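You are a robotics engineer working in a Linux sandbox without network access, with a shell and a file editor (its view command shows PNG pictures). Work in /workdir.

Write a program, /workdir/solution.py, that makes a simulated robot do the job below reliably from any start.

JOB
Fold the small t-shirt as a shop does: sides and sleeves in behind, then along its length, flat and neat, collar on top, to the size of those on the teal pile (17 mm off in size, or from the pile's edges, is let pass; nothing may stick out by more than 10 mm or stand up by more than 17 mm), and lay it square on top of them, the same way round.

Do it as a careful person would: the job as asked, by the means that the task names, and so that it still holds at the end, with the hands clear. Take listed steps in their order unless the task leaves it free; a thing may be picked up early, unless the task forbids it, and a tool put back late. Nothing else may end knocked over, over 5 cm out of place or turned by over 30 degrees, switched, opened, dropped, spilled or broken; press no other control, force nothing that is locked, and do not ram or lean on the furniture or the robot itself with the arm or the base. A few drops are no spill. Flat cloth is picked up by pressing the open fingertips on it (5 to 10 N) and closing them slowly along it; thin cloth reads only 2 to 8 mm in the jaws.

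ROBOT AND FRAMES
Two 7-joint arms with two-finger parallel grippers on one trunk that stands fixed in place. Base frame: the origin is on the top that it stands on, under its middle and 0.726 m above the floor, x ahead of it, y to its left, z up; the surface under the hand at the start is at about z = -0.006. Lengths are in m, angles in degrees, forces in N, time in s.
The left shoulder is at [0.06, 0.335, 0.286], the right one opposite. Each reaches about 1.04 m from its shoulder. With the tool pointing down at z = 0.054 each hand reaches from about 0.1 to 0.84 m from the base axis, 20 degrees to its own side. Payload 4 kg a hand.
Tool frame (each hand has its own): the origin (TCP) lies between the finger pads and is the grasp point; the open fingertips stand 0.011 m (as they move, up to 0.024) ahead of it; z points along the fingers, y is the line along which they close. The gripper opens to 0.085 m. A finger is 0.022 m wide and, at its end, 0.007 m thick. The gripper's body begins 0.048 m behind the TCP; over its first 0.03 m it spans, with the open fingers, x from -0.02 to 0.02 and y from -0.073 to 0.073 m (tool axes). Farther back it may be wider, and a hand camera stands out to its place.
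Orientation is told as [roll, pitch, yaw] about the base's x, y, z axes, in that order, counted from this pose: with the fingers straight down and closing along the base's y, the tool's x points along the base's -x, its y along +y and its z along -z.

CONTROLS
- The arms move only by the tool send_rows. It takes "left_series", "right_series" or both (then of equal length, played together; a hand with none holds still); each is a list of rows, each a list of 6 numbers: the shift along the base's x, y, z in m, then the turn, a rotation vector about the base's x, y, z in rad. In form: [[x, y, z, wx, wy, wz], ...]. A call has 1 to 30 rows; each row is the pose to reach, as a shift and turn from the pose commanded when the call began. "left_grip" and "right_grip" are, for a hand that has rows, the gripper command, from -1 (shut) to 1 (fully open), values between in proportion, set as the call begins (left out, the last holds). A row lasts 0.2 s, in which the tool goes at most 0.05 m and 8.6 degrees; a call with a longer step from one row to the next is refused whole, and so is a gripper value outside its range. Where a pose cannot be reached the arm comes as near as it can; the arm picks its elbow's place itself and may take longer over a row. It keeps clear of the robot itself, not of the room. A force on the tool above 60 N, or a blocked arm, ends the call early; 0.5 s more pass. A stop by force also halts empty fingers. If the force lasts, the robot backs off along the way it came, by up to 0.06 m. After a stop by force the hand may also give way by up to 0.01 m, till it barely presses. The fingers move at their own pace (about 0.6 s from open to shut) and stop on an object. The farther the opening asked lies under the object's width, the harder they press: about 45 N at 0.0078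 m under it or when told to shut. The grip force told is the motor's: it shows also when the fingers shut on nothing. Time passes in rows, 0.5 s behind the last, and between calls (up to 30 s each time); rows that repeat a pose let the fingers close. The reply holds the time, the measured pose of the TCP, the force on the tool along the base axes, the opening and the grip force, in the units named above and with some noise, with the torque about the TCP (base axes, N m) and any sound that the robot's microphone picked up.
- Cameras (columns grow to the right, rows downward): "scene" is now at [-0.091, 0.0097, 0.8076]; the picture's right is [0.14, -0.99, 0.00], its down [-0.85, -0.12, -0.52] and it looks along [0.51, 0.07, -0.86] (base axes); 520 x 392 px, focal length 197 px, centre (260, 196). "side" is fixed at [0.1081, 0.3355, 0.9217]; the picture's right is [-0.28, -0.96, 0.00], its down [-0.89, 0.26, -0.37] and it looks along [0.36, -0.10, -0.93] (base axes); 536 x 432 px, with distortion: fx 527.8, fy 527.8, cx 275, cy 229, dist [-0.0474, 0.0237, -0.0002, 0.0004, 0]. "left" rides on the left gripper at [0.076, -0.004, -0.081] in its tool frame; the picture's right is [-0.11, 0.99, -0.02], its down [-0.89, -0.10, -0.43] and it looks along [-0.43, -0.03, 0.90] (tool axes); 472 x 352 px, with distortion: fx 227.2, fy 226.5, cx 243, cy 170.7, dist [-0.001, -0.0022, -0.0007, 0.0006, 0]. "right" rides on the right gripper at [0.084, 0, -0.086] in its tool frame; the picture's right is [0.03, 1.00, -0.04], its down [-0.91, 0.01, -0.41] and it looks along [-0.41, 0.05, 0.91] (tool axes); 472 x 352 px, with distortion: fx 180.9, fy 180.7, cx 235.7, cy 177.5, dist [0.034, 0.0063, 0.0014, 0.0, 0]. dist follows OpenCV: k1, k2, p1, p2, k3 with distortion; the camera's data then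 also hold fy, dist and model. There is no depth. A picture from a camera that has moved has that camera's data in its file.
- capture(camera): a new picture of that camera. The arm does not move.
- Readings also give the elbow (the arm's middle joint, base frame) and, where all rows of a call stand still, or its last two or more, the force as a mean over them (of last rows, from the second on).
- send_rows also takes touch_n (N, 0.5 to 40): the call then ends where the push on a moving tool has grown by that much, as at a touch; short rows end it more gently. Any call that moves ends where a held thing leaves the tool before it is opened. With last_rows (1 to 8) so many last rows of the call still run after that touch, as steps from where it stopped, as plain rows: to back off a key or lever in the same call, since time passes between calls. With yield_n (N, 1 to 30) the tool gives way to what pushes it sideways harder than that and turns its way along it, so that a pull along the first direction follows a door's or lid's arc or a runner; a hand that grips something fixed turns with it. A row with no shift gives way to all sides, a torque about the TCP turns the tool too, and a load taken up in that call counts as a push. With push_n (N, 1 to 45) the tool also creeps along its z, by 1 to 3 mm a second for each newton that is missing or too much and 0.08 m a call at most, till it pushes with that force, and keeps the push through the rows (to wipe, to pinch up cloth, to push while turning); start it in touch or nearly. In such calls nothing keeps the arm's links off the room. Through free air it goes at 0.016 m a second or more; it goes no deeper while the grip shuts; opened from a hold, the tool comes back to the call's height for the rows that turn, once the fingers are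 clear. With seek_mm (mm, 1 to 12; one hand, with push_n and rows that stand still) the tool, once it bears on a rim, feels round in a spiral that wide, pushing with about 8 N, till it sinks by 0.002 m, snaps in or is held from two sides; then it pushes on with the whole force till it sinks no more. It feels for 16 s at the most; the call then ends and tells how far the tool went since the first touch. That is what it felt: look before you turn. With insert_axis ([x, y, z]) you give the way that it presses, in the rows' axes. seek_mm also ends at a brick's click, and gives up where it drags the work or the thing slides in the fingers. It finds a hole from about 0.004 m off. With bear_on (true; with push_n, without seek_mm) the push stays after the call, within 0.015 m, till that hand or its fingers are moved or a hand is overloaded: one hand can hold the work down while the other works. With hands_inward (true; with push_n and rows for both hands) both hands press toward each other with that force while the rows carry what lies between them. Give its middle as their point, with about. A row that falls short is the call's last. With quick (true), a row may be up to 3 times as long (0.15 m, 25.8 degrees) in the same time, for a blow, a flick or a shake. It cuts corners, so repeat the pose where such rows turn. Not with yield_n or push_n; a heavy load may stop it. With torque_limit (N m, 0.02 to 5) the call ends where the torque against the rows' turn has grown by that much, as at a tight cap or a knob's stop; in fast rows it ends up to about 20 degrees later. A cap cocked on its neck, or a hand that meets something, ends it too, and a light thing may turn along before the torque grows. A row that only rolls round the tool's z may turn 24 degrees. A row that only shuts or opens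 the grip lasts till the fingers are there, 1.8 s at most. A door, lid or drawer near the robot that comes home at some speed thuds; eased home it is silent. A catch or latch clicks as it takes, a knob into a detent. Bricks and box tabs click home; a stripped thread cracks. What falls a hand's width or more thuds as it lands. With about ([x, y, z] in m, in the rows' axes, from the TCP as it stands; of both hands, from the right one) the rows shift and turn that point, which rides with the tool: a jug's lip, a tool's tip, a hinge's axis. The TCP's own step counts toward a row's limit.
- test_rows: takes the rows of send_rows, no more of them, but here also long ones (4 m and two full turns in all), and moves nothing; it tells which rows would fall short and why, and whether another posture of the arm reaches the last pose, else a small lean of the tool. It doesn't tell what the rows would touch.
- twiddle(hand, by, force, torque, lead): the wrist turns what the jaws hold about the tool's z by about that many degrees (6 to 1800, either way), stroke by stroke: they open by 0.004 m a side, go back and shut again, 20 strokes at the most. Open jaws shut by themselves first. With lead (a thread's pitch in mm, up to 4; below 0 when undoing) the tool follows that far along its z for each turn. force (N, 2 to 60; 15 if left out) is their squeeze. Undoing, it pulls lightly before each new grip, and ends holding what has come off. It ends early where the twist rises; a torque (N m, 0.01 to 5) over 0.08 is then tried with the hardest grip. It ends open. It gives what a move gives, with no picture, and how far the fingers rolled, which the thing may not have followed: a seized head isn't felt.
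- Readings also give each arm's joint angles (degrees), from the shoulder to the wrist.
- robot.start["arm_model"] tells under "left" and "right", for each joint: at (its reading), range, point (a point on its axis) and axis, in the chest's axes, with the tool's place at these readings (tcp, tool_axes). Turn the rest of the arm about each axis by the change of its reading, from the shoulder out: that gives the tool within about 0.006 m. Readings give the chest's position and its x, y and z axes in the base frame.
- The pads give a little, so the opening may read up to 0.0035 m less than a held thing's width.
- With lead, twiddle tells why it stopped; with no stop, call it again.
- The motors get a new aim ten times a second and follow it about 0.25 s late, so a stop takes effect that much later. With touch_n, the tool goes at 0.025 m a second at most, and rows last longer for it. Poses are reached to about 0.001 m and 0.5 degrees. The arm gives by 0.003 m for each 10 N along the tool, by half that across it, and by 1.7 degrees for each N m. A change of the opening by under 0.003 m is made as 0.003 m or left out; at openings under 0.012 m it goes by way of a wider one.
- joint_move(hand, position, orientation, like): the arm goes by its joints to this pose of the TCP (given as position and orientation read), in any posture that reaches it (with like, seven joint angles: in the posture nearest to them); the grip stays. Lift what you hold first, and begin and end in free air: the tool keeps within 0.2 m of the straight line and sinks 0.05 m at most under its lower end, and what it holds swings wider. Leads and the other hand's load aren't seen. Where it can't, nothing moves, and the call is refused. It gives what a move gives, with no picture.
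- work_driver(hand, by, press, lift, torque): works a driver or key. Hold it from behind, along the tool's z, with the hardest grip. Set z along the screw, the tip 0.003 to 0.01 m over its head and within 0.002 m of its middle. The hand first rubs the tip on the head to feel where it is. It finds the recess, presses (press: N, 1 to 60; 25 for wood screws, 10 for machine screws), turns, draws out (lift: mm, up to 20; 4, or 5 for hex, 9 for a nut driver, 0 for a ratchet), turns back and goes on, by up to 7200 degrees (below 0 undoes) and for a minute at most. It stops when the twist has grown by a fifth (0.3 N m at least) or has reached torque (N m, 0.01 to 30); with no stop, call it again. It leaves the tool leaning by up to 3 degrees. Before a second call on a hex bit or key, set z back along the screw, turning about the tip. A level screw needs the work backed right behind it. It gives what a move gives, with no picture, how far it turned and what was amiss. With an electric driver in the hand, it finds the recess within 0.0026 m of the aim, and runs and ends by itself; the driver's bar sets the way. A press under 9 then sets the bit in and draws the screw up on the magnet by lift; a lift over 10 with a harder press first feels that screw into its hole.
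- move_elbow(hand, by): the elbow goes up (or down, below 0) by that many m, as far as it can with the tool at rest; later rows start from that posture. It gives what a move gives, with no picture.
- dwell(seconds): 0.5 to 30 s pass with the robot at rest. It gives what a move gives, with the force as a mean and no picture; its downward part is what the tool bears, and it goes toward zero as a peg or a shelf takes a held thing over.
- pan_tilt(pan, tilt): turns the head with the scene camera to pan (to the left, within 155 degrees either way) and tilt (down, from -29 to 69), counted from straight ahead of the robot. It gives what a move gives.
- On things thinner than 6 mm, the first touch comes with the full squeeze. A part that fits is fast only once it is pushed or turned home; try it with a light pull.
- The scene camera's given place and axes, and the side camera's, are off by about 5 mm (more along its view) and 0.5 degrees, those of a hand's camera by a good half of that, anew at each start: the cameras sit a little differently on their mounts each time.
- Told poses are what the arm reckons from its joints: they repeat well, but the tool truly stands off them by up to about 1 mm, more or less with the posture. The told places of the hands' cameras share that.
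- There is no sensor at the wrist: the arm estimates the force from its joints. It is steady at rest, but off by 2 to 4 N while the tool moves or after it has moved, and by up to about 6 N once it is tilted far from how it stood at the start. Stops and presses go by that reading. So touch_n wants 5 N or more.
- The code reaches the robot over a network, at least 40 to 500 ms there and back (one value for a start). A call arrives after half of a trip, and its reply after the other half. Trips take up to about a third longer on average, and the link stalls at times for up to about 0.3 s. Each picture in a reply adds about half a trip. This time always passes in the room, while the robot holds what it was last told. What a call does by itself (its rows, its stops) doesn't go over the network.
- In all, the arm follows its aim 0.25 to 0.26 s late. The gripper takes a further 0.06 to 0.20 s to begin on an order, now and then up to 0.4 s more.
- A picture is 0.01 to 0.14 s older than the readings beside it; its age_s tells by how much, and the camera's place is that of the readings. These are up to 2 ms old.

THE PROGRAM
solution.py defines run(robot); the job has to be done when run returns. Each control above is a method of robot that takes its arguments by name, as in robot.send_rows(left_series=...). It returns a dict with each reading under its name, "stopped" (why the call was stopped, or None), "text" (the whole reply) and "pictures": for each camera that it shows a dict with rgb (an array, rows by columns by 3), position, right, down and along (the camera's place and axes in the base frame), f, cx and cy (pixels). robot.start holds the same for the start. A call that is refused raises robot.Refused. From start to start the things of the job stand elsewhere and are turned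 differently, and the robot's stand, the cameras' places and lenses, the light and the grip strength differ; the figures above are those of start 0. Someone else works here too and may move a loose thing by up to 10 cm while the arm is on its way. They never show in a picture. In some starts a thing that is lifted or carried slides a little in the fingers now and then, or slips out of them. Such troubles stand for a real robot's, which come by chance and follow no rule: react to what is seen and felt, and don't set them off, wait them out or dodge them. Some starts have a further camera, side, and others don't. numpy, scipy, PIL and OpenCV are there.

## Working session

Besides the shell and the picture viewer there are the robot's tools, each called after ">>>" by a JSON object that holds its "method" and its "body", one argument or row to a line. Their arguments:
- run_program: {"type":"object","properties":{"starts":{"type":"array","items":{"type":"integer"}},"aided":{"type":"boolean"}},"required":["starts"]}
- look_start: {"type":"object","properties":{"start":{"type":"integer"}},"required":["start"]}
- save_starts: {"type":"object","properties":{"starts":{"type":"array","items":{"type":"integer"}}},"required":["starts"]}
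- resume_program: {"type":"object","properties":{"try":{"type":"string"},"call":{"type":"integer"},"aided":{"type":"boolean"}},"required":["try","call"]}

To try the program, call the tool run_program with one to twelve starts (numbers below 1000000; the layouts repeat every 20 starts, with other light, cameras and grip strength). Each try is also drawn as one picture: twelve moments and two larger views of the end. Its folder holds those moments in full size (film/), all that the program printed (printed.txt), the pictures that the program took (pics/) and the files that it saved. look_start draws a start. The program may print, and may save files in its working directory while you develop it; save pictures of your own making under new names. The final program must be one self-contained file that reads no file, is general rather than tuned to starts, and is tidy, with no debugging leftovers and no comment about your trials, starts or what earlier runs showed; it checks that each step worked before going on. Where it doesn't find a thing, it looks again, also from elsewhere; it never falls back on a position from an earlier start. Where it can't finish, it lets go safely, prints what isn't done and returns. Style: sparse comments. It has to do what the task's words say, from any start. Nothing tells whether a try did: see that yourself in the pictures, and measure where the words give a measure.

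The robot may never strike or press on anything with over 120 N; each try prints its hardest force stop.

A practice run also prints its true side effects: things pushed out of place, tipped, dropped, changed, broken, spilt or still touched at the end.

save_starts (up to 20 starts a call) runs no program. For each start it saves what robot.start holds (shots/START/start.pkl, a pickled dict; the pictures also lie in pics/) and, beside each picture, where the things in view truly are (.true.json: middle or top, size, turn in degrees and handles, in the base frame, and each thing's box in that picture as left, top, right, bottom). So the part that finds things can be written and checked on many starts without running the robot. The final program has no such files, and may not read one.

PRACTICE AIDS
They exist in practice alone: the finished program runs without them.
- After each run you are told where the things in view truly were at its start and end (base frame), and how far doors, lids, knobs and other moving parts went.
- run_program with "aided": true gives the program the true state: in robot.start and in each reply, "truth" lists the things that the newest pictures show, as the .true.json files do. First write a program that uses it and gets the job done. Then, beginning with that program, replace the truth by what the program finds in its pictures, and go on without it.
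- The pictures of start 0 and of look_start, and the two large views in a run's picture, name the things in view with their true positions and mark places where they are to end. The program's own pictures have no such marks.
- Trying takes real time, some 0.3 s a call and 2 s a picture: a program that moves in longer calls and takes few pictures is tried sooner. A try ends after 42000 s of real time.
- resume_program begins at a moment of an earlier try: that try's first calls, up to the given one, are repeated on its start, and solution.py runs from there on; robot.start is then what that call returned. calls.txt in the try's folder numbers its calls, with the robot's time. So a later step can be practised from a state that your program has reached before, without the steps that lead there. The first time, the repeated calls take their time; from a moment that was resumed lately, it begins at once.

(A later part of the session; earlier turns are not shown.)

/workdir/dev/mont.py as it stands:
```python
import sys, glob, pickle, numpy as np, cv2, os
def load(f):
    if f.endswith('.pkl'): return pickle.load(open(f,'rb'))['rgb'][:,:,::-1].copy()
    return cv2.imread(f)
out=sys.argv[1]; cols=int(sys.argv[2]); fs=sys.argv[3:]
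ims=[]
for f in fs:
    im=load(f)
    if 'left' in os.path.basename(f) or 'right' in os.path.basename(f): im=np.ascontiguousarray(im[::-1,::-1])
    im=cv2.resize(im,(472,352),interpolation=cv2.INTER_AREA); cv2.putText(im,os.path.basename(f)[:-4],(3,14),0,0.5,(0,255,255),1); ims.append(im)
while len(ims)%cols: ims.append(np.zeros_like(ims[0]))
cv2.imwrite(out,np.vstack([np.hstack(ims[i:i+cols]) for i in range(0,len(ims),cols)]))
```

```bash
cd /workdir && cat dev/e4.py; cat dev/fake.py; cat vis.py
```

```text
def main(robot):
    b = Bot(robot); s = start_no()
    var = dict(tilt=12, inside=0.022, steps=3, rel=15, htilt=10, hin=0.026, hyaw=20, ftilt=12, fin=0.035, slv='tip', hold='fold', traj=1)
    var.update({0: dict(hold='fold'), 7: dict(hold='fold', hyaw=35, fin=0.05), 13: dict(hold='fold', traj=2, hyaw=10), 2: dict(hold='right', hyaw=35), 11: dict(hold='right', fin=0.048),
                6: dict(hold='left', hyaw=35), 17: dict(hold='left', slv='mid', fin=0.048), 10: dict(hold='left'), 8: dict(hold='collar', slv='mid', hyaw=10), 12: dict(hold='collar', fin=0.048)}[s])
    zm = truth(robot.start, 'dark red mat')[0]['foot_top_z'][1]
    O, U, V = shirt_frame(truth(robot.start, 'small t-shirt')[0], zm)
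    pile = max(truth(robot.start, 'folded t-shirt'), key=lambda o: o['top_z'])
    C = np.array(pile['corners']); hi = C[np.argsort(-C[:, 2])[:2]].mean(0); lo = C[np.argsort(C[:, 2])[:2]].mean(0)
    A = unit((hi - lo) * [1, 1, 0]); P0 = np.r_[lo[:2], pile['top_z'] - 0.003]; B = np.cross(UP, A)
    pickle.dump((P0, A, B), open('pile.pk', 'wb'))
    S = lambda u, v, z=0: O + u * U + v * V + z * UP
    say(var, zm); pickle.dump((O, U, V), open('frame.pk', 'wb')); pickle.dump(robot.start, open('start.pk', 'wb'))
    travel(b, {'right': pose('right', P0 + A * 0.11 + [0, 0.04, 0.17], down(90))}); b.shot('right', 'p0')
    travel(b, {'right': pose('right', S(0.25, -0.13, 0.26), down(90)), 'left': pose('left', np.array([0.42, max(O[1] + 0.32, 0.2), 0.24]), down(-40))}); b.shot('right', 'v0')
    survey(b, 'v1', S(0.31, -0.03), U, 0.26)
    travel(b, {'right': pose('right', S(0.25, -0.1, 0.14), down(270))}); b.shot('right', 'v2')
    for sg in (-1, 1):
        hh, hs = ('left', 'right') if sg < 0 else ('right', 'left')
        vf = {hh: 0.087, hs: 0.092}
        G = {hh: (S(0.018, sg * 0.1665), sg * V, -U), hs: (S(0.30, sg * 0.229), -0.46 * U + sg * 0.888 * V, 0.888 * U + sg * 0.46 * V)}
        if var['slv'] == 'tip': G[hs] = (S(0.340, sg * 0.249), sg * V, U)
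        edge_grasp(b, G, 0.032, var['inside'], var['tilt'], var['steps'])
        def arc(h, t):
            p, n, e = G[h]; g = p - n * (var['inside'] * (1 - t) + 0.012 * t)
            u, r = (g - O) @ U, abs((g - O) @ V) - vf[h]
            ph = np.pi * t
            tip = S(u, sg * (vf[h] + r * np.cos(ph) + 0.006 * t), 0.8 * r * np.sin(ph) + (0.012 if h == hh else 0.018) * t)
            ee = Rax(U, sg * 180 * t) @ e; ee[2] *= 0.5
            return pose(h, tip, frame(ee, -var['tilt'] + (var['tilt'] + var['rel']) * t, sg * V))
        b.path(dense(b, {h: [arc(h, t) for t in np.arange(1, 13) / 12] for h in G}), tag='arc')
        release(b, {hh: -sg * V, hs: G[hs][1] - 2 * V * (G[hs][1] @ V)})
        if sg < 0: survey(b, 'a0', S(0.31, -0.02), U, 0.26)
    a, v = extents(survey(b, 'a1', S(0.31, -0.02), U, 0.26), O, U, V, 0.005, (0.1, 0))
    vl, vr = v[a < 0.04].max(), v[a < 0.04].min(); say('hem width', vl, vr)
    G = {}
    for h, sg, vv in (('left', 1, vl), ('right', -1, vr)):
        Q = Rz(-sg * var['hyaw']); G[h] = (S(0, vv - sg * 0.022), -Q @ U, unit(sg * Q @ V - 0.05 * UP))
    edge_grasp(b, G, var['hin'] + 0.010, var['hin'], var['htilt'], var['steps'], thick=0.004)
    b.shot('right', 'b0')
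    T0 = {h: tip_of(b, h) for h in G}
    def arc(h, t):
        sg = 1 if h == 'left' else -1; ph = np.pi * t
        end = S(0.402, (T0[h] - O) @ V - (vl + vr) / 2, 0.02)
        tip = T0[h] + (end - T0[h]) * (1 - np.cos(ph)) / 2 + UP * 0.135 * np.sin(ph) ** 1.3
        return pose(h, tip, frame(unit(sg * Rz(-sg * var['hyaw'] * (1 - 1.5 * t)) @ V - 0.05 * UP), -var['htilt'] + (var['htilt'] + 20) * t, -U))
    b.path(dense(b, {h: [arc(h, t) for t in np.arange(1, 21) / 20] for h in G}), tag='arc')
    release(b, {h: U for h in G}, w=0.024, wipe=0.03)
    a, v = extents(survey(b, 'b2', S(0.32, -0.01), U, 0.2), O, U, V, 0.012, (0.33, 0))
    mid = abs(a - 0.33) < 0.03; vl, vr = v[mid].max(), v[mid].min(); vc = (vl + vr) / 2; uf = a[abs(v - vc) < 0.02].min(); un = a[abs(v - vc) < 0.015].max()
    say('bundle', vl, vr, uf, un, a.max())
    L = a.max() - uf; W = vl - vr; um = (uf + un) / 2; a0 = 0.111 - L / 2 - 0.002
    p, n, e, F, m, e2, Lh = {
        'fold': (S(uf, vc), -U, -V, P0 + A * a0, -A, B, L),
        'collar': (S(un, vc), U, -V, P0 + A * (a0 + un - uf), A, B, un - uf),
        'right': (S(um, vr), -V, U, P0 + A * (a0 + um - uf) + B * W / 2, B, A, W),
        'left': (S(um, vl), V, U, P0 + A * (a0 + um - uf) - B * W / 2, -B, A, W)}[var['hold']]
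    h = 'right'; F = F - m * 0.014; Lh -= 0.014
    edge_grasp(b, {h: (p, n, e)}, var['fin'] + 0.014, var['fin'], var['ftilt'], 3, thick=0.008)
    b.shot('right', 'c0')
    t0 = tip_of(b, h)
    def poly(P, k):
        P = np.array(P); d = np.r_[0, np.cumsum(np.linalg.norm(np.diff(P, axis=0), axis=1))]
        return [(t, np.array([np.interp(t * d[-1], d, c) for c in P.T])) for t in np.arange(1, k + 1) / k]
    if var['hold'] == 'left':
        P = [t0, t0 - n * 0.02 + UP * 0.07, t0 - n * 0.07 + UP * (Lh - 0.01), t0 - n * 0.16 + UP * (Lh - 0.02), t0 - n * 0.26 + UP * 0.10]
        b.path(dense(b, {h: [pose(h, q, frame(e, var['ftilt'] - 30 * t, -n)) for t, q in poly(P, 18)]}), tag='lift')
        P = [P[-1], F - m * (W + 0.0) + UP * 0.06, F - m * 0.04 + UP * 0.04, F + UP * 0.018]; tl0 = 18
        es = lambda t: unit(e + (e2 - e) * min(1, 2.5 * t))
    else:
        b.path(dense(b, {h: [pose(h, t0 - n * 0.10 * t ** 1.5 + UP * (Lh + 0.05) * t, frame(e, var['ftilt'] * (1 - t), -n)) for t in np.arange(1, 11) / 10]}), tag='lift')
        T = {1: [(Lh + 0.08, Lh - 0.015), (Lh - 0.01, Lh - 0.035), (0, 0.018)], 2: [(Lh + 0.16, Lh - 0.03), (Lh, 0.08), (0.04, 0.045), (0, 0.018)]}[var['traj']]
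        P = [F - m * d + UP * z for d, z in T]; tl0 = 0; es = lambda t: e2
        travel(b, {h: pose(h, P[0] + UP * 0.04, frame(e2))}, step=0.03)
        P = [P[0] + UP * 0.04] + P
    travel(b, {'left': pose('left', np.array([P0[0] + 0.1, min(0.25, max(P0[1] + 0.36, tip_of(b, h)[1] + 0.25)), 0.16]), Rax([1, 0, 0], -45) @ down(-90))})
    b.shot('left', 'c2')
    rows = [pose(h, q, frame(es(t), tl0 + (30 - tl0) * t, -m)) for t, q in poly(P, 24)]
    b.path(dense(b, {h: rows[:15]}), tag='lay')
    b.shot('left', 'c3')
    g = {h: rows[15:]}
    if var['hold'] == 'right': g['left'] = b.line('left', b.pos('left') + [0, 0.15, 0], n=9)
    b.path(dense(b, g), tag='lay')
    release(b, {h: m}, w=0.035, wipe=0.02)
    travel(b, {h: pose(h, P0 + A * 0.08 + [0, 0, 0.24], frame(A))}, {h: 0.085})
    b.shot('left', 'c5'); b.shot('right', 'd')
    say('end', truth(b.last, 'small t-shirt')); pickle.dump(b.last['truth'], open('end.pk', 'wb'))

def run(robot):
    import traceback
    try: main(robot)
    except Exception as e: say(traceback.format_exc()); print('FAILED', repr(e)[:80])
import sys, os, pickle, json, numpy as np
from scipy.spatial.transform import Rotation as Rot
class Fake:
    class Refused(Exception): pass
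    def __init__(s, n):
        s.start = pickle.load(open(f'/workdir/shots/{n}/start.pkl','rb'))
        s.start['truth'] = json.load(open(f'/workdir/shots/{n}/pics/000_scene.true.json'))['things']
        s.st = dict(s.start)
    def capture(s, camera): s.st['clock'] += 0.4; return dict(s.st)
    def send_rows(s, **k):
        for h in ('left','right'):
            if h+'_series' not in k: continue
            R = np.array([[0]*6]+k[h+'_series']); assert 2 <= len(R) <= 31
            assert np.linalg.norm(np.diff(R[:,:3],axis=0),axis=1).max() <= 0.05, R
            r = Rot.from_rotvec(R[:,3:]); assert np.degrees((r[1:]*r[:-1].inv()).magnitude()).max() <= 8.6, R
            s.st[h+'_position'] = np.round(np.array(s.st[h+'_position'])+R[-1,:3],4).tolist()
            s.st[h+'_orientation'] = np.round((r[-1]*Rot.from_euler('xyz',s.st[h+'_orientation'],degrees=True)).as_euler('xyz',degrees=True),1).tolist()
            import solution as S
            j = S.wrist_turn(h, np.array(s.st[h+'_position']), Rot.from_euler('xyz',s.st[h+'_orientation'],degrees=True).as_matrix()@S.R0)[0]
            s.st[h+'_joint angles'] = [0]*6+[j if h=='right' else -j]
        s.st['clock'] += 0.2*len(R)+0.6
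        return dict(s.st)
sys.path.insert(0,'/workdir'); import solution
for n in map(int,sys.argv[1:]):
    os.makedirs(f'/tmp/start{n}',exist_ok=True); os.chdir(f'/tmp/start{n}'); os.system('rm -f log.txt')
    f=Fake(n); solution.run(f); print(n,f.st['clock'])
import numpy as np, cv2
def project(pic, P):
    P=np.asarray(P,float)
    d=P-np.asarray(pic['position'])
    z=d@np.asarray(pic['along']); x=d@np.asarray(pic['right'])/z; y=d@np.asarray(pic['down'])/z
    if 'dist' in pic:
        k1,k2,p1,p2,k3=pic['dist']; r2=x*x+y*y; g=1+k1*r2+k2*r2**2+k3*r2**3
        x,y=x*g+2*p1*x*y+p2*(r2+2*x*x), y*g+p1*(r2+2*y*y)+2*p2*x*y
    return np.stack([pic['cx']+pic['f']*x, pic['cy']+pic.get('fy',pic['f'])*y],-1)
def ortho(pic,z,x0=0.1,x1=0.75,y0=-0.7,y1=0.5,res=0.001):
    xs=np.arange(x1,x0,-res); ys=np.arange(y1,y0,-res)
    X,Y=np.meshgrid(xs,ys,indexing='ij')
    uv=project(pic,np.stack([X,Y,np.full_like(X,z)],-1)).astype(np.float32)
    return cv2.remap(pic['rgb'],uv[...,0],uv[...,1],cv2.INTER_CUBIC)
def ortho_f(pic,O,U,ur,vr,z,res=0.001):
    U=np.array([U[0],U[1],0.]); U/=np.linalg.norm(U); V=np.array([-U[1],U[0],0])
    us=np.arange(ur[1],ur[0],-res); vs=np.arange(vr[1],vr[0],-res)
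    A,B=np.meshgrid(us,vs,indexing='ij')
    P=np.array([O[0],O[1],z])+A[...,None]*U+B[...,None]*V
    uv=project(pic,P).astype(np.float32)
    uv[(P-pic['position'])@pic['along']<0.03]=-9
    return cv2.remap(pic['rgb'],uv[...,0],uv[...,1],cv2.INTER_CUBIC)
```

View /workdir/a.png

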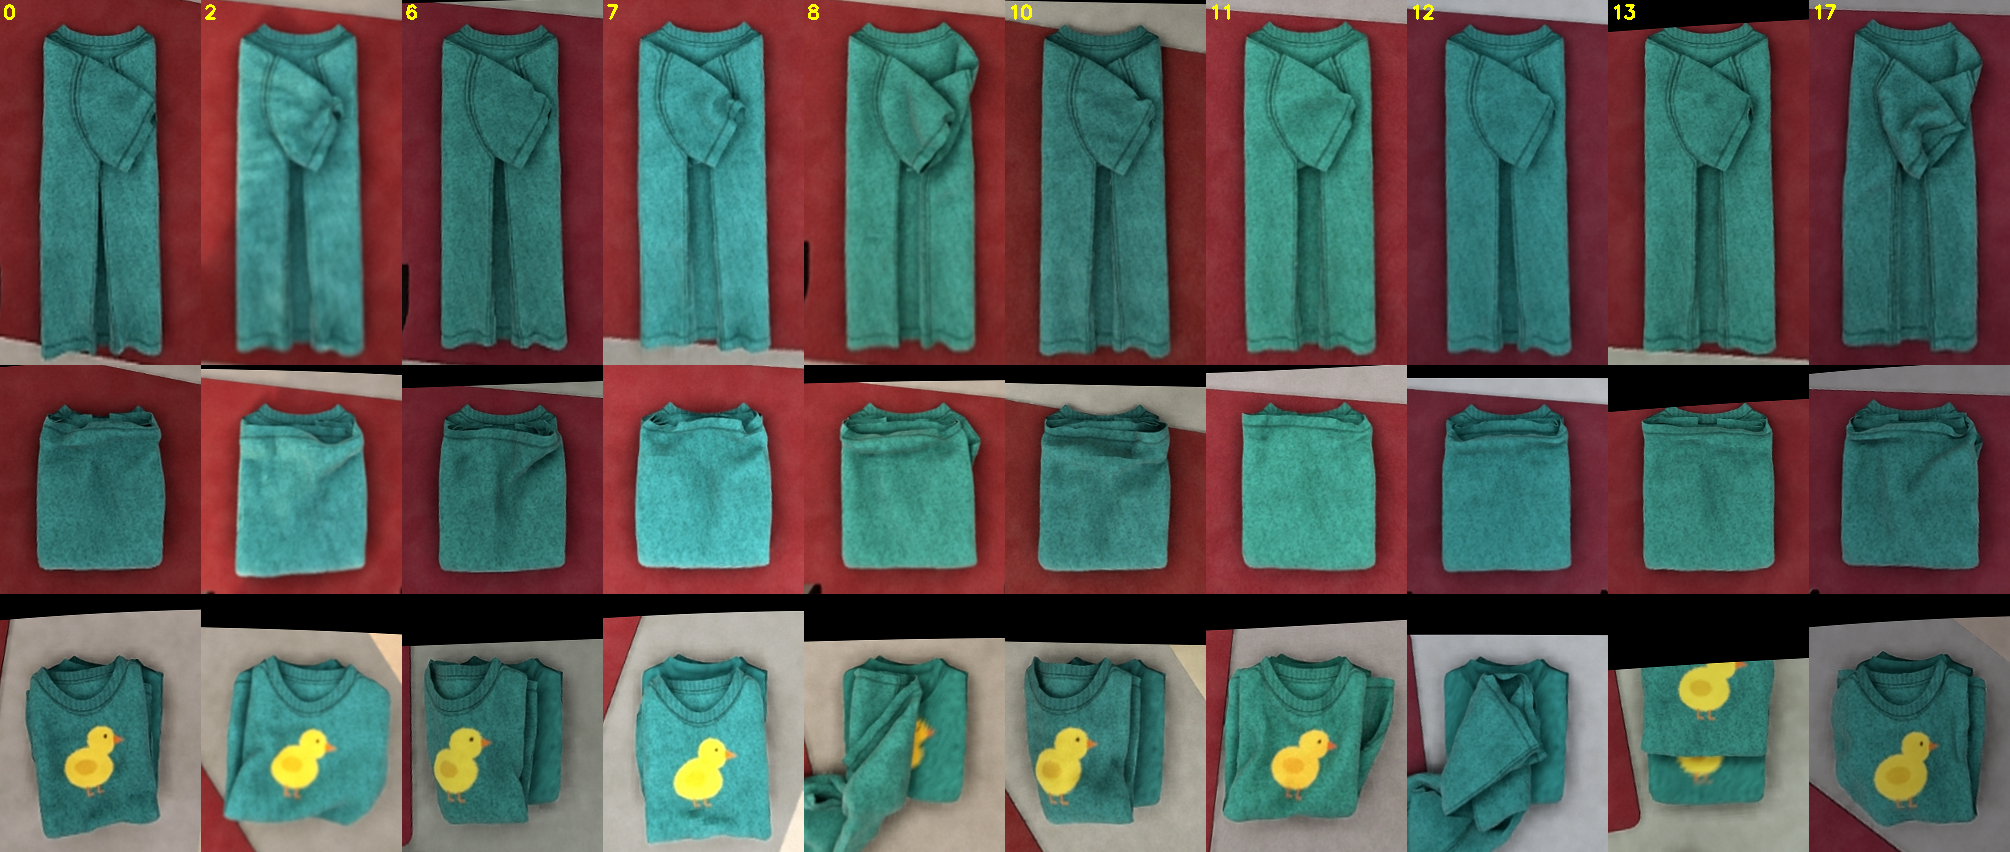

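```bash
cd /workdir && python3 dev/mont.py b.png 4 $(for s in 0 7 13; do echo runs/007_start$s/c0_right.pkl runs/007_start$s/c2_left.pkl runs/007_start$s/c3_left.pkl runs/007_start$s/c5_left.pkl; done); tail -22 runs/007_start7/log.txt | cut -c1-260; tail -22 runs/007_start0/log.txt | cut -c1-260
```

```text
[38] t=85.2 open l p=[0.6082, 0.1038, 0.0368] o=[-19.9, -2.9, -62.2] F=[-0.3, -0.7, 1.0] w=0.024 g=0.0 q=[13, 64, -4, 54, -12, 76, -128] 
[38] t=85.2 open r p=[0.6262, -0.0071, 0.0364] o=[15.3, -6.3, 81.8] F=[1.0, -1.4, 0.6] w=0.0244 g=0.1 q=[22, 72, -5, 35, -8, 84, -120] 
[39] t=86.8 off l p=[0.6376, 0.1087, 0.1164] o=[-19.8, -2.8, -62.2] F=[0.1, -0.3, -1.3] w=0.024 g=0.1 q=[12, 63, -3, 39, -12, 90, -130] 
[39] t=86.8 off r p=[0.6535, -0.0035, 0.1158] o=[10.0, -9.9, 80.8] F=[-0.8, -1.2, -0.8] w=0.0244 g=0.0 q=[21, 65, -5, 34, -9, 84, -121] 
[40] t=90.4 travel r p=[0.5314, 0.0233, 0.2246] o=[-0.1, 0.3, -169.6] F=[0.3, -1.7, 1.0] w=0.0852 g=0.1 q=[26, 44, -23, 60, 16, 79, -36] 
[40] t=90.4 travel l p=[0.42, 0.3028, 0.2247] o=[-0.2, -0.1, -130.2] F=[-0.2, 1.1, 0.8] w=0.0848 g=0.1 q=[-9, 14, -16, 108, 4, 59, -59] 
b2 [{'name': 'small t-shirt', 'centre': [0.53, 0.037, 0.009], 'corners': [[0.617, 0.14, 0.002], [0.422, 0.105, 0.007], [0.449, -0.067, 0.011], [0.65, -0.027, 0.005]], 'top_z': 0.032, 'own_corners': [[0.644, 0.03, 0.001], [0.633, 0.084, 0.001], [0.562, -0.008, 
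bundle 0.09400000000000025 -0.09399999999999992 0.21900000000000028 0.4330000000000005 0.4460000000000005
[42] t=93.6 travel r p=[0.4453, 0.0165, 0.0781] o=[-11.8, -0.3, 100.0] F=[-0.6, -2.9, 1.0] w=0.064 g=0.1 q=[50, 38, 6, 101, 6, 32, -130] 
[43] t=95.4 down r p=[0.4446, 0.0182, 0.0263] o=[-12.0, 0.2, 100.3] F=[-1.4, -2.1, 1.1] w=0.064 g=0.0 q=[50, 44, 6, 102, 8, 24, -133] 
[44] t=96.7 close r p=[0.4539, 0.0189, 0.024] o=[-12.0, 0.2, 100.3] F=[-1.6, -1.8, 1.4] w=0.044 g=0.5 q=[49, 44, 5, 101, 8, 25, -132] 
[45] t=97.9 close r p=[0.465, 0.0212, 0.0244] o=[-12.4, 0.2, 100.3] F=[-1.5, -2.5, 3.6] w=0.0224 g=2.5 q=[48, 45, 6, 100, 8, 26, -131] 
[46] t=99.3 close r p=[0.4747, 0.024, 0.0255] o=[-12.5, 0.0, 100.2] F=[-1.9, -1.6, 4.5] w=0.0088 g=34.9 q=[48, 46, 5, 98, 8, 26, -130] 
[48] t=102.1 lift r p=[0.5759, 0.0403, 0.2859] o=[-1.0, -0.4, 100.4] F=[-1.5, -0.6, -0.3] w=0.0084 g=33.6 q=[35, 49, -1, 35, 1, 95, -115] 
[49] t=107.7 travel r p=[0.5753, -0.3928, 0.2909] o=[0.3, 0.0, -63.8] F=[-0.6, -0.9, -0.8] w=0.0064 g=25.8 q=[-30, 36, -46, 69, 25, 84, 105] 
[50] t=110.0 travel l p=[0.4039, -0.1254, 0.1768] o=[0.1, -44.8, -89.9] F=[-1.0, 1.9, 1.4] w=0.0848 g=0.0 q=[7, 39, -41, 109, -44, 16, -84] 
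[52] t=113.7 lay r p=[0.4095, -0.4752, 0.16] o=[18.5, -0.1, -63.4] F=[-1.9, -1.7, 0.3] w=0.006 g=24.7 q=[-80, 27, -58, 122, 16, 32, 131] 
[54] t=116.2 lay r p=[0.3019, -0.5285, 0.0678] o=[30.1, 0.0, -63.8] F=[-0.1, -1.7, 1.2] w=0.006 g=24.9 q=[-108, 47, -55, 135, 29, 15, 151] 
[55] t=117.3 open r p=[0.3018, -0.5287, 0.0678] o=[30.1, 0.0, -63.8] F=[-0.8, -2.1, 0.7] w=0.0352 g=0.1 q=[-107, 47, -55, 135, 29, 15, 151] 
[56] t=118.9 off r p=[0.2835, -0.5377, 0.1479] o=[29.8, -0.1, -63.9] F=[-1.4, -2.4, -1.4] w=0.0352 g=0.1 q=[-124, 42, -76, 130, 21, 33, 154] 
[57] t=121.8 travel r p=[0.377, -0.4917, 0.2929] o=[0.4, 0.1, -153.7] F=[-0.5, -3.1, -0.9] w=0.0852 g=0.1 q=[-59, 10, -38, 100, 7, 71, 46] 
end [{'name': 'small t-shirt', 'centre': [0.362, -0.496, 0.042], 'corners': [[0.431, -0.374, 0.041], [0.239, -0.472, 0.051], [0.323, -0.617, 0.043], [0.502, -0.508, 0.044]], 'top_z': 0.065, 'own_corners': [[0.423, -0.405, 0.035], [0.464, -0.473, 0.043], [0.355
[37] t=83.2 open l p=[0.587, 0.208, 0.0388] o=[-19.8, -2.6, -63.6] F=[-1.4, 0.4, 1.7] w=0.024 g=0.0 q=[24, 63, 40, 67, -45, 83, -96] 
[37] t=83.2 open r p=[0.6121, 0.0993, 0.0393] o=[6.5, -10.2, 94.4] F=[-1.2, -0.8, 0.5] w=0.024 g=0.1 q=[38, 71, 22, 35, -33, 79, -108] 
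[38] t=85.5 off l p=[0.6158, 0.2159, 0.1181] o=[-19.8, -2.6, -63.6] F=[-1.8, 2.8, 0.8] w=0.024 g=0.0 q=[20, 60, 42, 55, -44, 95, -102] 
[38] t=85.5 off r p=[0.6383, 0.1057, 0.118] o=[0.6, -13.6, 94.3] F=[0.1, -0.9, -1.4] w=0.024 g=0.1 q=[38, 65, 24, 35, -35, 79, -108] 
[39] t=88.8 travel r p=[0.5185, 0.1209, 0.2243] o=[-0.2, 0.0, -163.8] F=[-0.5, -0.6, -0.9] w=0.0852 g=0.1 q=[48, 51, 12, 42, -10, 88, -24] 
[39] t=88.8 travel l p=[0.4199, 0.4014, 0.2235] o=[-0.1, 0.0, -130.4] F=[-1.7, 1.2, 0.5] w=0.0852 g=0.1 q=[22, 16, 42, 109, -12, 60, -25] 
b2 [{'name': 'small t-shirt', 'centre': [0.516, 0.131, 0.011], 'corners': [[0.597, 0.236, 0.006], [0.403, 0.183, 0.013], [0.452, 0.027, 0.016], [0.642, 0.092, 0.003]], 'top_z': 0.035, 'own_corners': [[0.631, 0.145, 0.003], [0.616, 0.18, 0.002], [0.556, 0.064, 
bundle 0.08800000000000024 -0.08999999999999991 0.21800000000000028 0.4310000000000005 0.4430000000000005
[41] t=92.1 travel r p=[0.4243, 0.1015, 0.0784] o=[-12.0, -0.3, 106.2] F=[0.2, -0.4, -0.6] w=0.0492 g=0.1 q=[74, 46, 35, 92, -28, 40, -104] 
[42] t=94.7 down r p=[0.4236, 0.1037, 0.0263] o=[-12.0, 0.2, 106.2] F=[1.2, -1.5, -0.7] w=0.0492 g=0.5 q=[73, 51, 32, 93, -30, 35, -103] 
[43] t=96.0 close r p=[0.4303, 0.1064, 0.0258] o=[-12.1, 0.2, 106.2] F=[-0.1, -1.2, 1.3] w=0.0343 g=0.1 q=[72, 51, 32, 92, -30, 35, -103] 
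[44] t=97.4 close r p=[0.4377, 0.1087, 0.0271] o=[-12.0, 0.0, 106.2] F=[-1.4, -1.0, 3.5] w=0.0184 g=3.1 q=[72, 52, 32, 90, -30, 36, -103] 
[45] t=98.9 close r p=[0.4451, 0.1105, 0.0285] o=[-12.2, 0.0, 106.3] F=[-0.6, -1.4, 7.7] w=0.006 g=28.7 q=[71, 52, 32, 89, -30, 37, -102] 
[47] t=101.9 lift r p=[0.5436, 0.1375, 0.2869] o=[-6.9, -3.5, 106.3] F=[-0.8, -0.2, -1.3] w=0.0056 g=27.8 q=[53, 50, 33, 36, -26, 90, -108] 
[48] t=107.2 travel r p=[0.5794, -0.3061, 0.2904] o=[-0.1, 0.0, -76.3] F=[-0.1, 0.1, -1.5] w=0.0048 g=44.8 q=[3, 30, 2, 69, -1, 81, 102] 
[49] t=110.4 travel l p=[0.3876, -0.0003, 0.1779] o=[0.4, -44.9, -90.3] F=[-2.0, 2.9, -0.4] w=0.0852 g=0.1 q=[36, 26, 23, 124, -80, 54, -42] 
[51] t=114.2 lay r p=[0.401, -0.3507, 0.1622] o=[19.0, -0.3, -76.2] F=[0.9, -1.4, -1.7] w=0.0048 g=44.9 q=[-15, 8, -5, 135, -19, 21, 131] 
[53] t=116.9 lay r p=[0.2962, -0.3832, 0.0707] o=[14.4, 20.4, -68.3] F=[0.3, -1.7, 0.1] w=0.0048 g=45.0 q=[-59, 30, -22, 138, -27, 26, 173] 
[54] t=118.2 open r p=[0.2951, -0.3836, 0.0706] o=[14.3, 20.4, -68.4] F=[0.0, -2.0, -0.2] w=0.0348 g=0.1 q=[-59, 30, -22, 138, -27, 26, 173] 
[55] t=119.8 off r p=[0.2754, -0.3879, 0.1503] o=[14.5, 20.1, -68.3] F=[-1.3, -1.2, -0.2] w=0.0348 g=0.1 q=[-76, 16, -37, 134, -18, 45, 163] 
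[56] t=123.1 travel r p=[0.366, -0.359, 0.2953] o=[0.1, 0.3, -166.3] F=[-0.2, -0.4, -0.6] w=0.0852 g=0.1 q=[-44, 3, -39, 107, 2, 71, 18] 
end [{'name': 'small t-shirt', 'centre': [0.369, -0.347, 0.046], 'corners': [[0.454, -0.237, 0.044], [0.257, -0.308, 0.059], [0.311, -0.451, 0.054], [0.506, -0.379, 0.045]], 'top_z': 0.076, 'own_corners': [[0.45, -0.258, 0.041], [0.474, -0.336, 0.045], [0.367,
```

View /workdir/b.png

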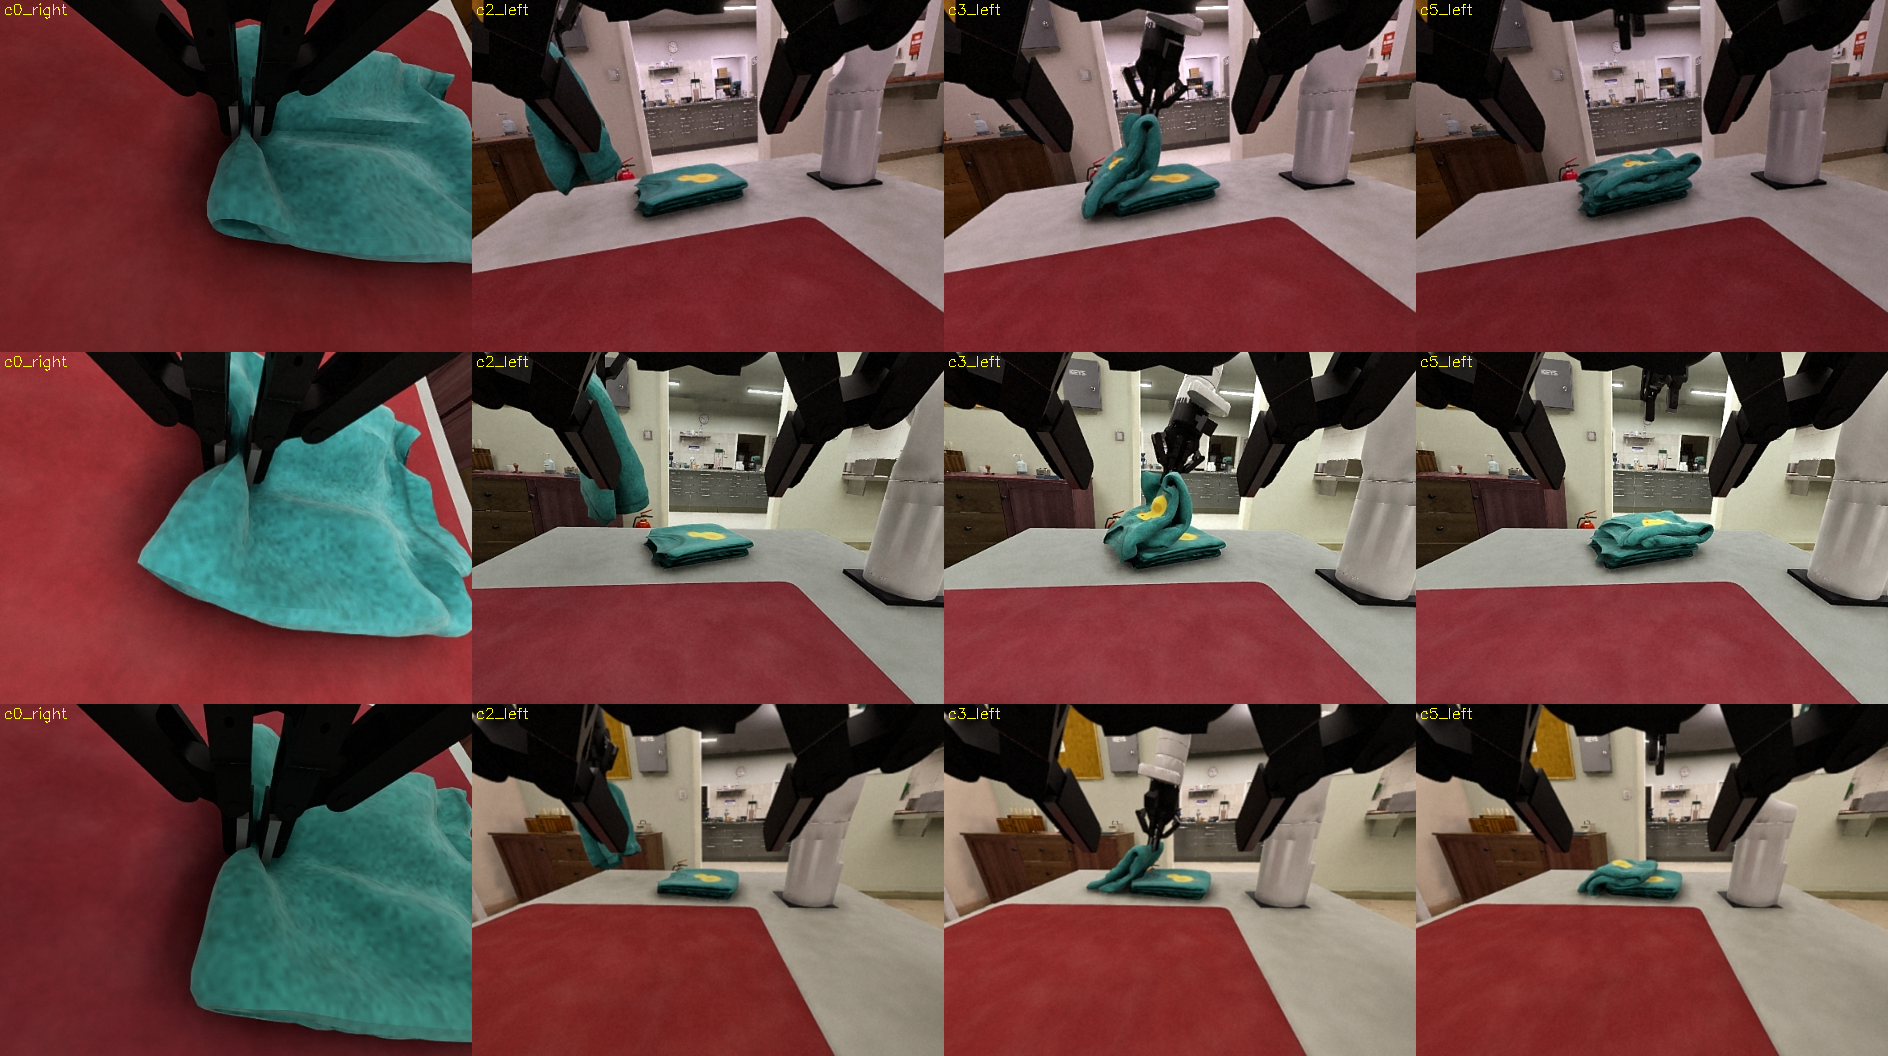

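```bash
cd /workdir && tail -14 runs/007_start13/log.txt | cut -c1-200; python3 -c "
import pickle
for s in (0,7):
    for t in pickle.load(open(f'runs/007_start{s}/end.pk','rb')):
        if 'shirt' in t['name']: print(s,t)
    print(pickle.load(open(f'runs/007_start{s}/pile.pk','rb')))
"; ls runs/007_start7 runs/007_start7/film
```

```text
[42] t=100.6 travel r p=[0.442, 0.0092, 0.0842] o=[-12.0, -0.3, 91.3] F=[0.5, -1.3, -0.8] w=0.0488 g=0.0 q=[56, 37, 14, 102, -1, 33, -133] 
[43] t=102.6 down r p=[0.4408, 0.0101, 0.0326] o=[-12.0, -0.3, 91.3] F=[-0.7, -1.9, -0.8] w=0.0488 g=0.2 q=[56, 43, 14, 103, -2, 26, -133] 
[44] t=104.0 close r p=[0.4487, 0.0107, 0.0312] o=[-12.1, 0.2, 91.3] F=[-0.4, -2.3, 0.7] w=0.0339 g=0.1 q=[55, 44, 14, 102, -2, 27, -133] 
[45] t=105.5 close r p=[0.4549, 0.0108, 0.0314] o=[-12.1, 0.1, 91.3] F=[-3.5, -1.8, 0.4] w=0.0192 g=0.2 q=[54, 44, 14, 101, -2, 27, -132] 
[46] t=107.1 close r p=[0.4628, 0.0111, 0.0323] o=[-11.8, 0.0, 91.5] F=[-1.5, -1.0, 2.1] w=0.0056 g=19.4 q=[53, 44, 13, 100, -2, 28, -131] 
[48] t=110.8 lift r p=[0.5678, 0.0139, 0.2981] o=[-0.1, 0.0, 91.5] F=[-0.2, -1.2, -1.4] w=0.0048 g=29.8 q=[37, 45, 10, 40, -7, 95, -119] 
[49] t=115.7 travel r p=[0.58, -0.4716, 0.2873] o=[0.0, 0.2, -101.8] F=[-0.4, -1.0, -0.7] w=0.004 g=30.1 q=[-28, 35, -24, 64, 13, 83, 84] 
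[50] t=118.8 travel l p=[0.3038, -0.0134, 0.1768] o=[0.0, -44.8, -90.1] F=[1.4, -0.7, -2.8] w=0.0851 g=0.1 q=[-6, 27, -43, 134, -87, 20, -37] 
[52] t=123.0 lay r p=[0.364, -0.4244, 0.1293] o=[15.5, 0.3, -101.9] F=[-0.1, -2.4, -3.0] w=0.004 g=30.2 q=[-42, 12, -26, 138, 14, 15, 83] 
[54] t=126.2 lay r p=[0.21, -0.4055, 0.0758] o=[0.8, 31.5, -93.1] F=[0.7, -0.1, -1.4] w=0.004 g=29.3 q=[-88, 38, -38, 138, 2, 36, 136] 
[55] t=127.4 open r p=[0.2099, -0.4056, 0.0756] o=[0.7, 31.5, -93.1] F=[0.2, -0.3, -2.0] w=0.0347 g=0.0 q=[-88, 38, -38, 137, 2, 36, 136] 
[56] t=129.1 off r p=[0.1907, -0.4004, 0.1552] o=[0.9, 31.4, -92.8] F=[-0.8, 0.2, -2.3] w=0.0347 g=0.0 q=[-102, 22, -48, 135, -6, 54, 143] 
[57] t=132.5 travel r p=[0.2822, -0.4079, 0.3015] o=[0.2, 0.1, 168.0] F=[-0.8, -1.5, -2.6] w=0.0851 g=0.0 q=[-105, -24, -56, 114, -20, 80, 42] 
end [{'name': 'small t-shirt', 'centre': [0.384, -0.426, 0.044], 'corners': [[0.319, -0.321, 0.05], [0.272, -0.483, 0.054], [0.455, -0.538, 0.004], [0.496, -0.372, 0.002]], 'top_z': 0.07, 'own_corners
0 {'name': 'small t-shirt', 'centre': [0.369, -0.347, 0.046], 'corners': [[0.454, -0.237, 0.044], [0.257, -0.308, 0.059], [0.311, -0.451, 0.054], [0.506, -0.379, 0.045]], 'top_z': 0.076, 'own_corners': [[0.45, -0.258, 0.041], [0.474, -0.336, 0.045], [0.367, -0.265, 0.052], [0.412, -0.397, 0.048]], 'lies_open': 0.25, 'neck': [0.478, -0.304, 0.036]}
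0 {'name': 'folded t-shirt', 'centre': [0.397, -0.349, 0.023], 'corners': [[0.463, -0.239, 0.03], [0.271, -0.309, 0.024], [0.301, -0.446, 0.021], [0.505, -0.42, 0.03]], 'top_z': 0.034}
0 {'name': 'folded t-shirt', 'centre': [0.405, -0.354, 0.004], 'corners': [[0.475, -0.247, 0.011], [0.281, -0.308, 0.006], [0.307, -0.445, 0.005], [0.509, -0.429, 0.011]], 'top_z': 0.014}
(array([ 0.2875, -0.3775,  0.031 ]), array([0.9715757, 0.2367291, 0.       ]), array([-0.2367291,  0.9715757,  0.       ]))
7 {'name': 'small t-shirt', 'centre': [0.362, -0.496, 0.042], 'corners': [[0.431, -0.374, 0.041], [0.239, -0.472, 0.051], [0.323, -0.617, 0.043], [0.502, -0.508, 0.044]], 'top_z': 0.065, 'own_corners': [[0.423, -0.405, 0.035], [0.464, -0.473, 0.043], [0.355, -0.432, 0.046], [0.414, -0.546, 0.051]], 'lies_open': 0.27, 'neck': [0.466, -0.436, 0.034]}
7 {'name': 'folded t-shirt', 'centre': [0.406, -0.476, 0.02], 'corners': [[0.445, -0.353, 0.028], [0.273, -0.464, 0.017], [0.335, -0.591, 0.018], [0.527, -0.521, 0.028]], 'top_z': 0.032}
7 {'name': 'folded t-shirt', 'centre': [0.414, -0.478, 0.001], 'corners': [[0.458, -0.358, 0.009], [0.283, -0.46, 0.001], [0.338, -0.589, 0.002], [0.532, -0.528, 0.008]], 'top_z': 0.011}
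(array([ 0.3045, -0.5275,  0.029 ]), array([0.89590312, 0.44424948, 0.        ]), array([-0.44424948,  0.89590312,  0.        ]))
runs/007_start7:
a0_right.pkl
a1_right.pkl
b0_right.pkl
b2_right.pkl
c0_right.pkl
c2_left.pkl
c3_left.pkl
c5_left.pkl
calls.txt
d_right.pkl
end.pk
film
film.png
frame.pk
log.txt
p0_right.pkl
pics
pile.pk
printed.txt
solution.py
start.pk
v0_right.pkl
v1_right.pkl
v2_right.pkl

runs/007_start7/film:
00_0s.png
01_15s.png
02_31s.png
03_36s.png
04_49s.png
05_60s.png
06_71s.png
07_84s.png
08_97s.png
09_102s.png
10_114s.png
11_122s.png
```

View /workdir/runs/007_start13/film.png

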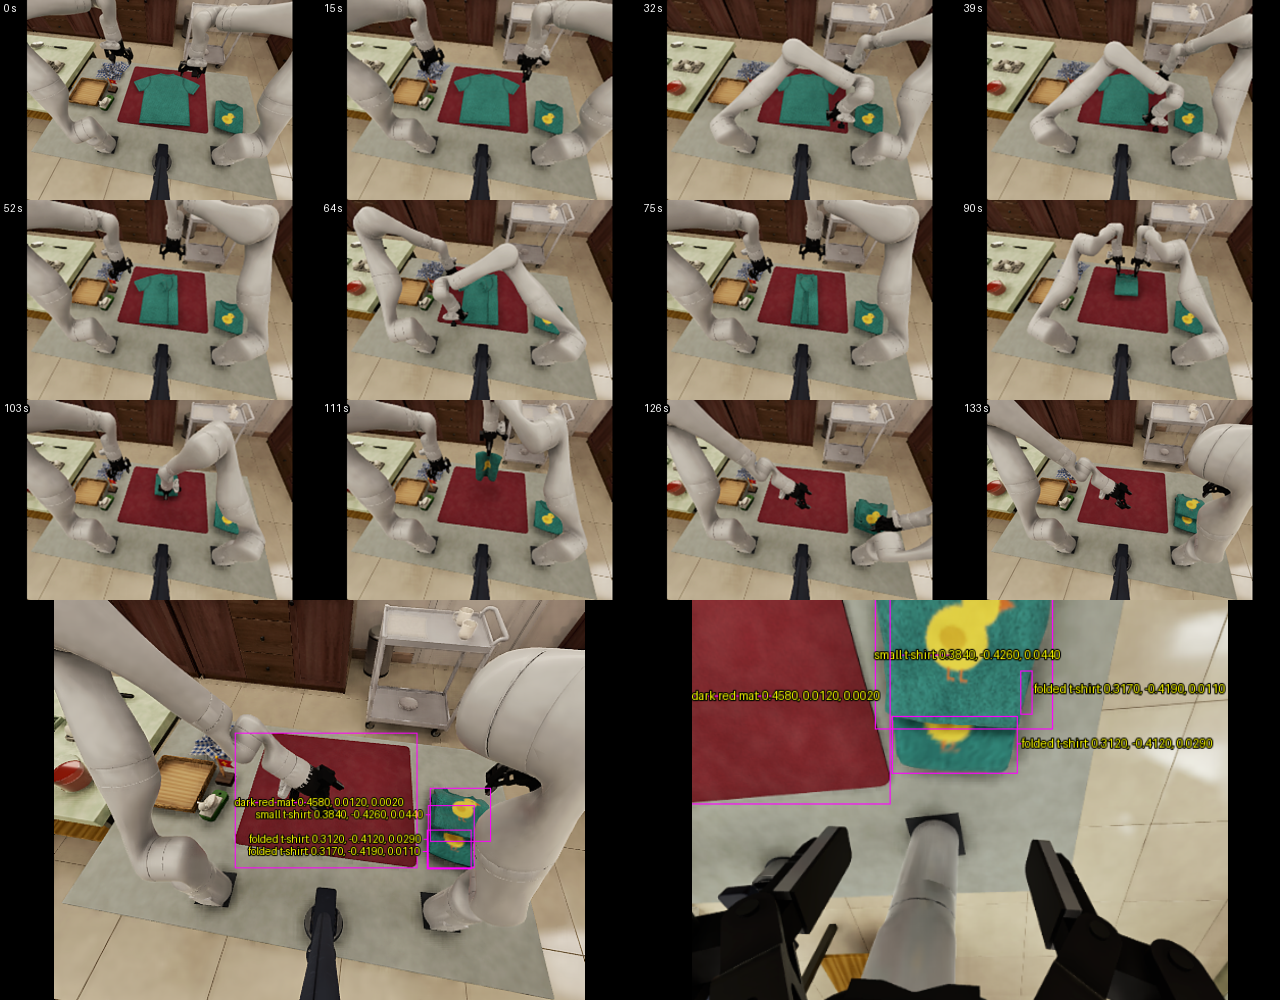

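```bash
cd /workdir && tail -12 runs/007_start13/calls.txt | cut -c1-200; python3 -c "
import pickle
s=13
for t in pickle.load(open(f'runs/007_start{s}/end.pk','rb')):
    if 'shirt' in t['name']: print(s,t)
print(pickle.load(open(f'runs/007_start{s}/pile.pk','rb')))
"
```

```text
48 110.8 s send_rows
49 115.7 s send_rows
50 118.8 s send_rows
51 119.1 s capture
52 123.0 s send_rows
53 123.2 s capture
54 126.2 s send_rows
55 127.4 s send_rows
56 129.1 s send_rows
57 132.5 s send_rows
58 132.7 s capture
59 133.1 s capture
13 {'name': 'small t-shirt', 'centre': [0.384, -0.426, 0.044], 'corners': [[0.319, -0.321, 0.05], [0.272, -0.483, 0.054], [0.455, -0.538, 0.004], [0.496, -0.372, 0.002]], 'top_z': 0.07, 'own_corners': [[0.448, -0.4, 0.001], [0.434, -0.452, 0.001], [0.434, -0.377, 0.049], [0.406, -0.491, 0.05]], 'lies_open': 0.25, 'neck': [0.476, -0.455, 0.003]}
13 {'name': 'folded t-shirt', 'centre': [0.312, -0.412, 0.029], 'corners': [[0.221, -0.322, 0.031], [0.19, -0.457, 0.027], [0.373, -0.521, 0.024], [0.413, -0.338, 0.024]], 'top_z': 0.048}
13 {'name': 'folded t-shirt', 'centre': [0.317, -0.419, 0.011], 'corners': [[0.229, -0.325, 0.013], [0.193, -0.459, 0.01], [0.378, -0.529, 0.004], [0.422, -0.351, 0.007]], 'top_z': 0.036}
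(array([ 0.204, -0.391,  0.037]), array([ 0.97823413, -0.20750421,  0.        ]), array([ 0.20750421,  0.97823413, -0.        ]))
```

```bash
cd /workdir && ls runs/007_start13/film; python3 -c "
import cv2,glob,numpy as np
f=sorted(glob.glob('runs/007_start13/film/*'))[-2:]+sorted(glob.glob('runs/007_start7/film/*'))[-3:-1]
ims=[cv2.imread(x) for x in f]; print(ims[0].shape)
h,w=ims[0].shape[:2]
ims=[cv2.resize(i[int(h*.2):int(h*.8),int(w*.45):],None,fx=2.6,fy=2.6,interpolation=cv2.INTER_CUBIC) for i in ims]
H=min(i.shape[0] for i in ims); W=min(i.shape[1] for i in ims); ims=[i[:H,:W] for i in ims]
cv2.imwrite('b.png',np.vstack([np.hstack(ims[:2]),np.hstack(ims[2:])]))"
```

```text
00_0s.png
01_15s.png
02_32s.png
03_39s.png
04_52s.png
05_64s.png
06_75s.png
07_90s.png
08_103s.png
09_111s.png
10_126s.png
11_133s.png
(400, 640, 3)
```

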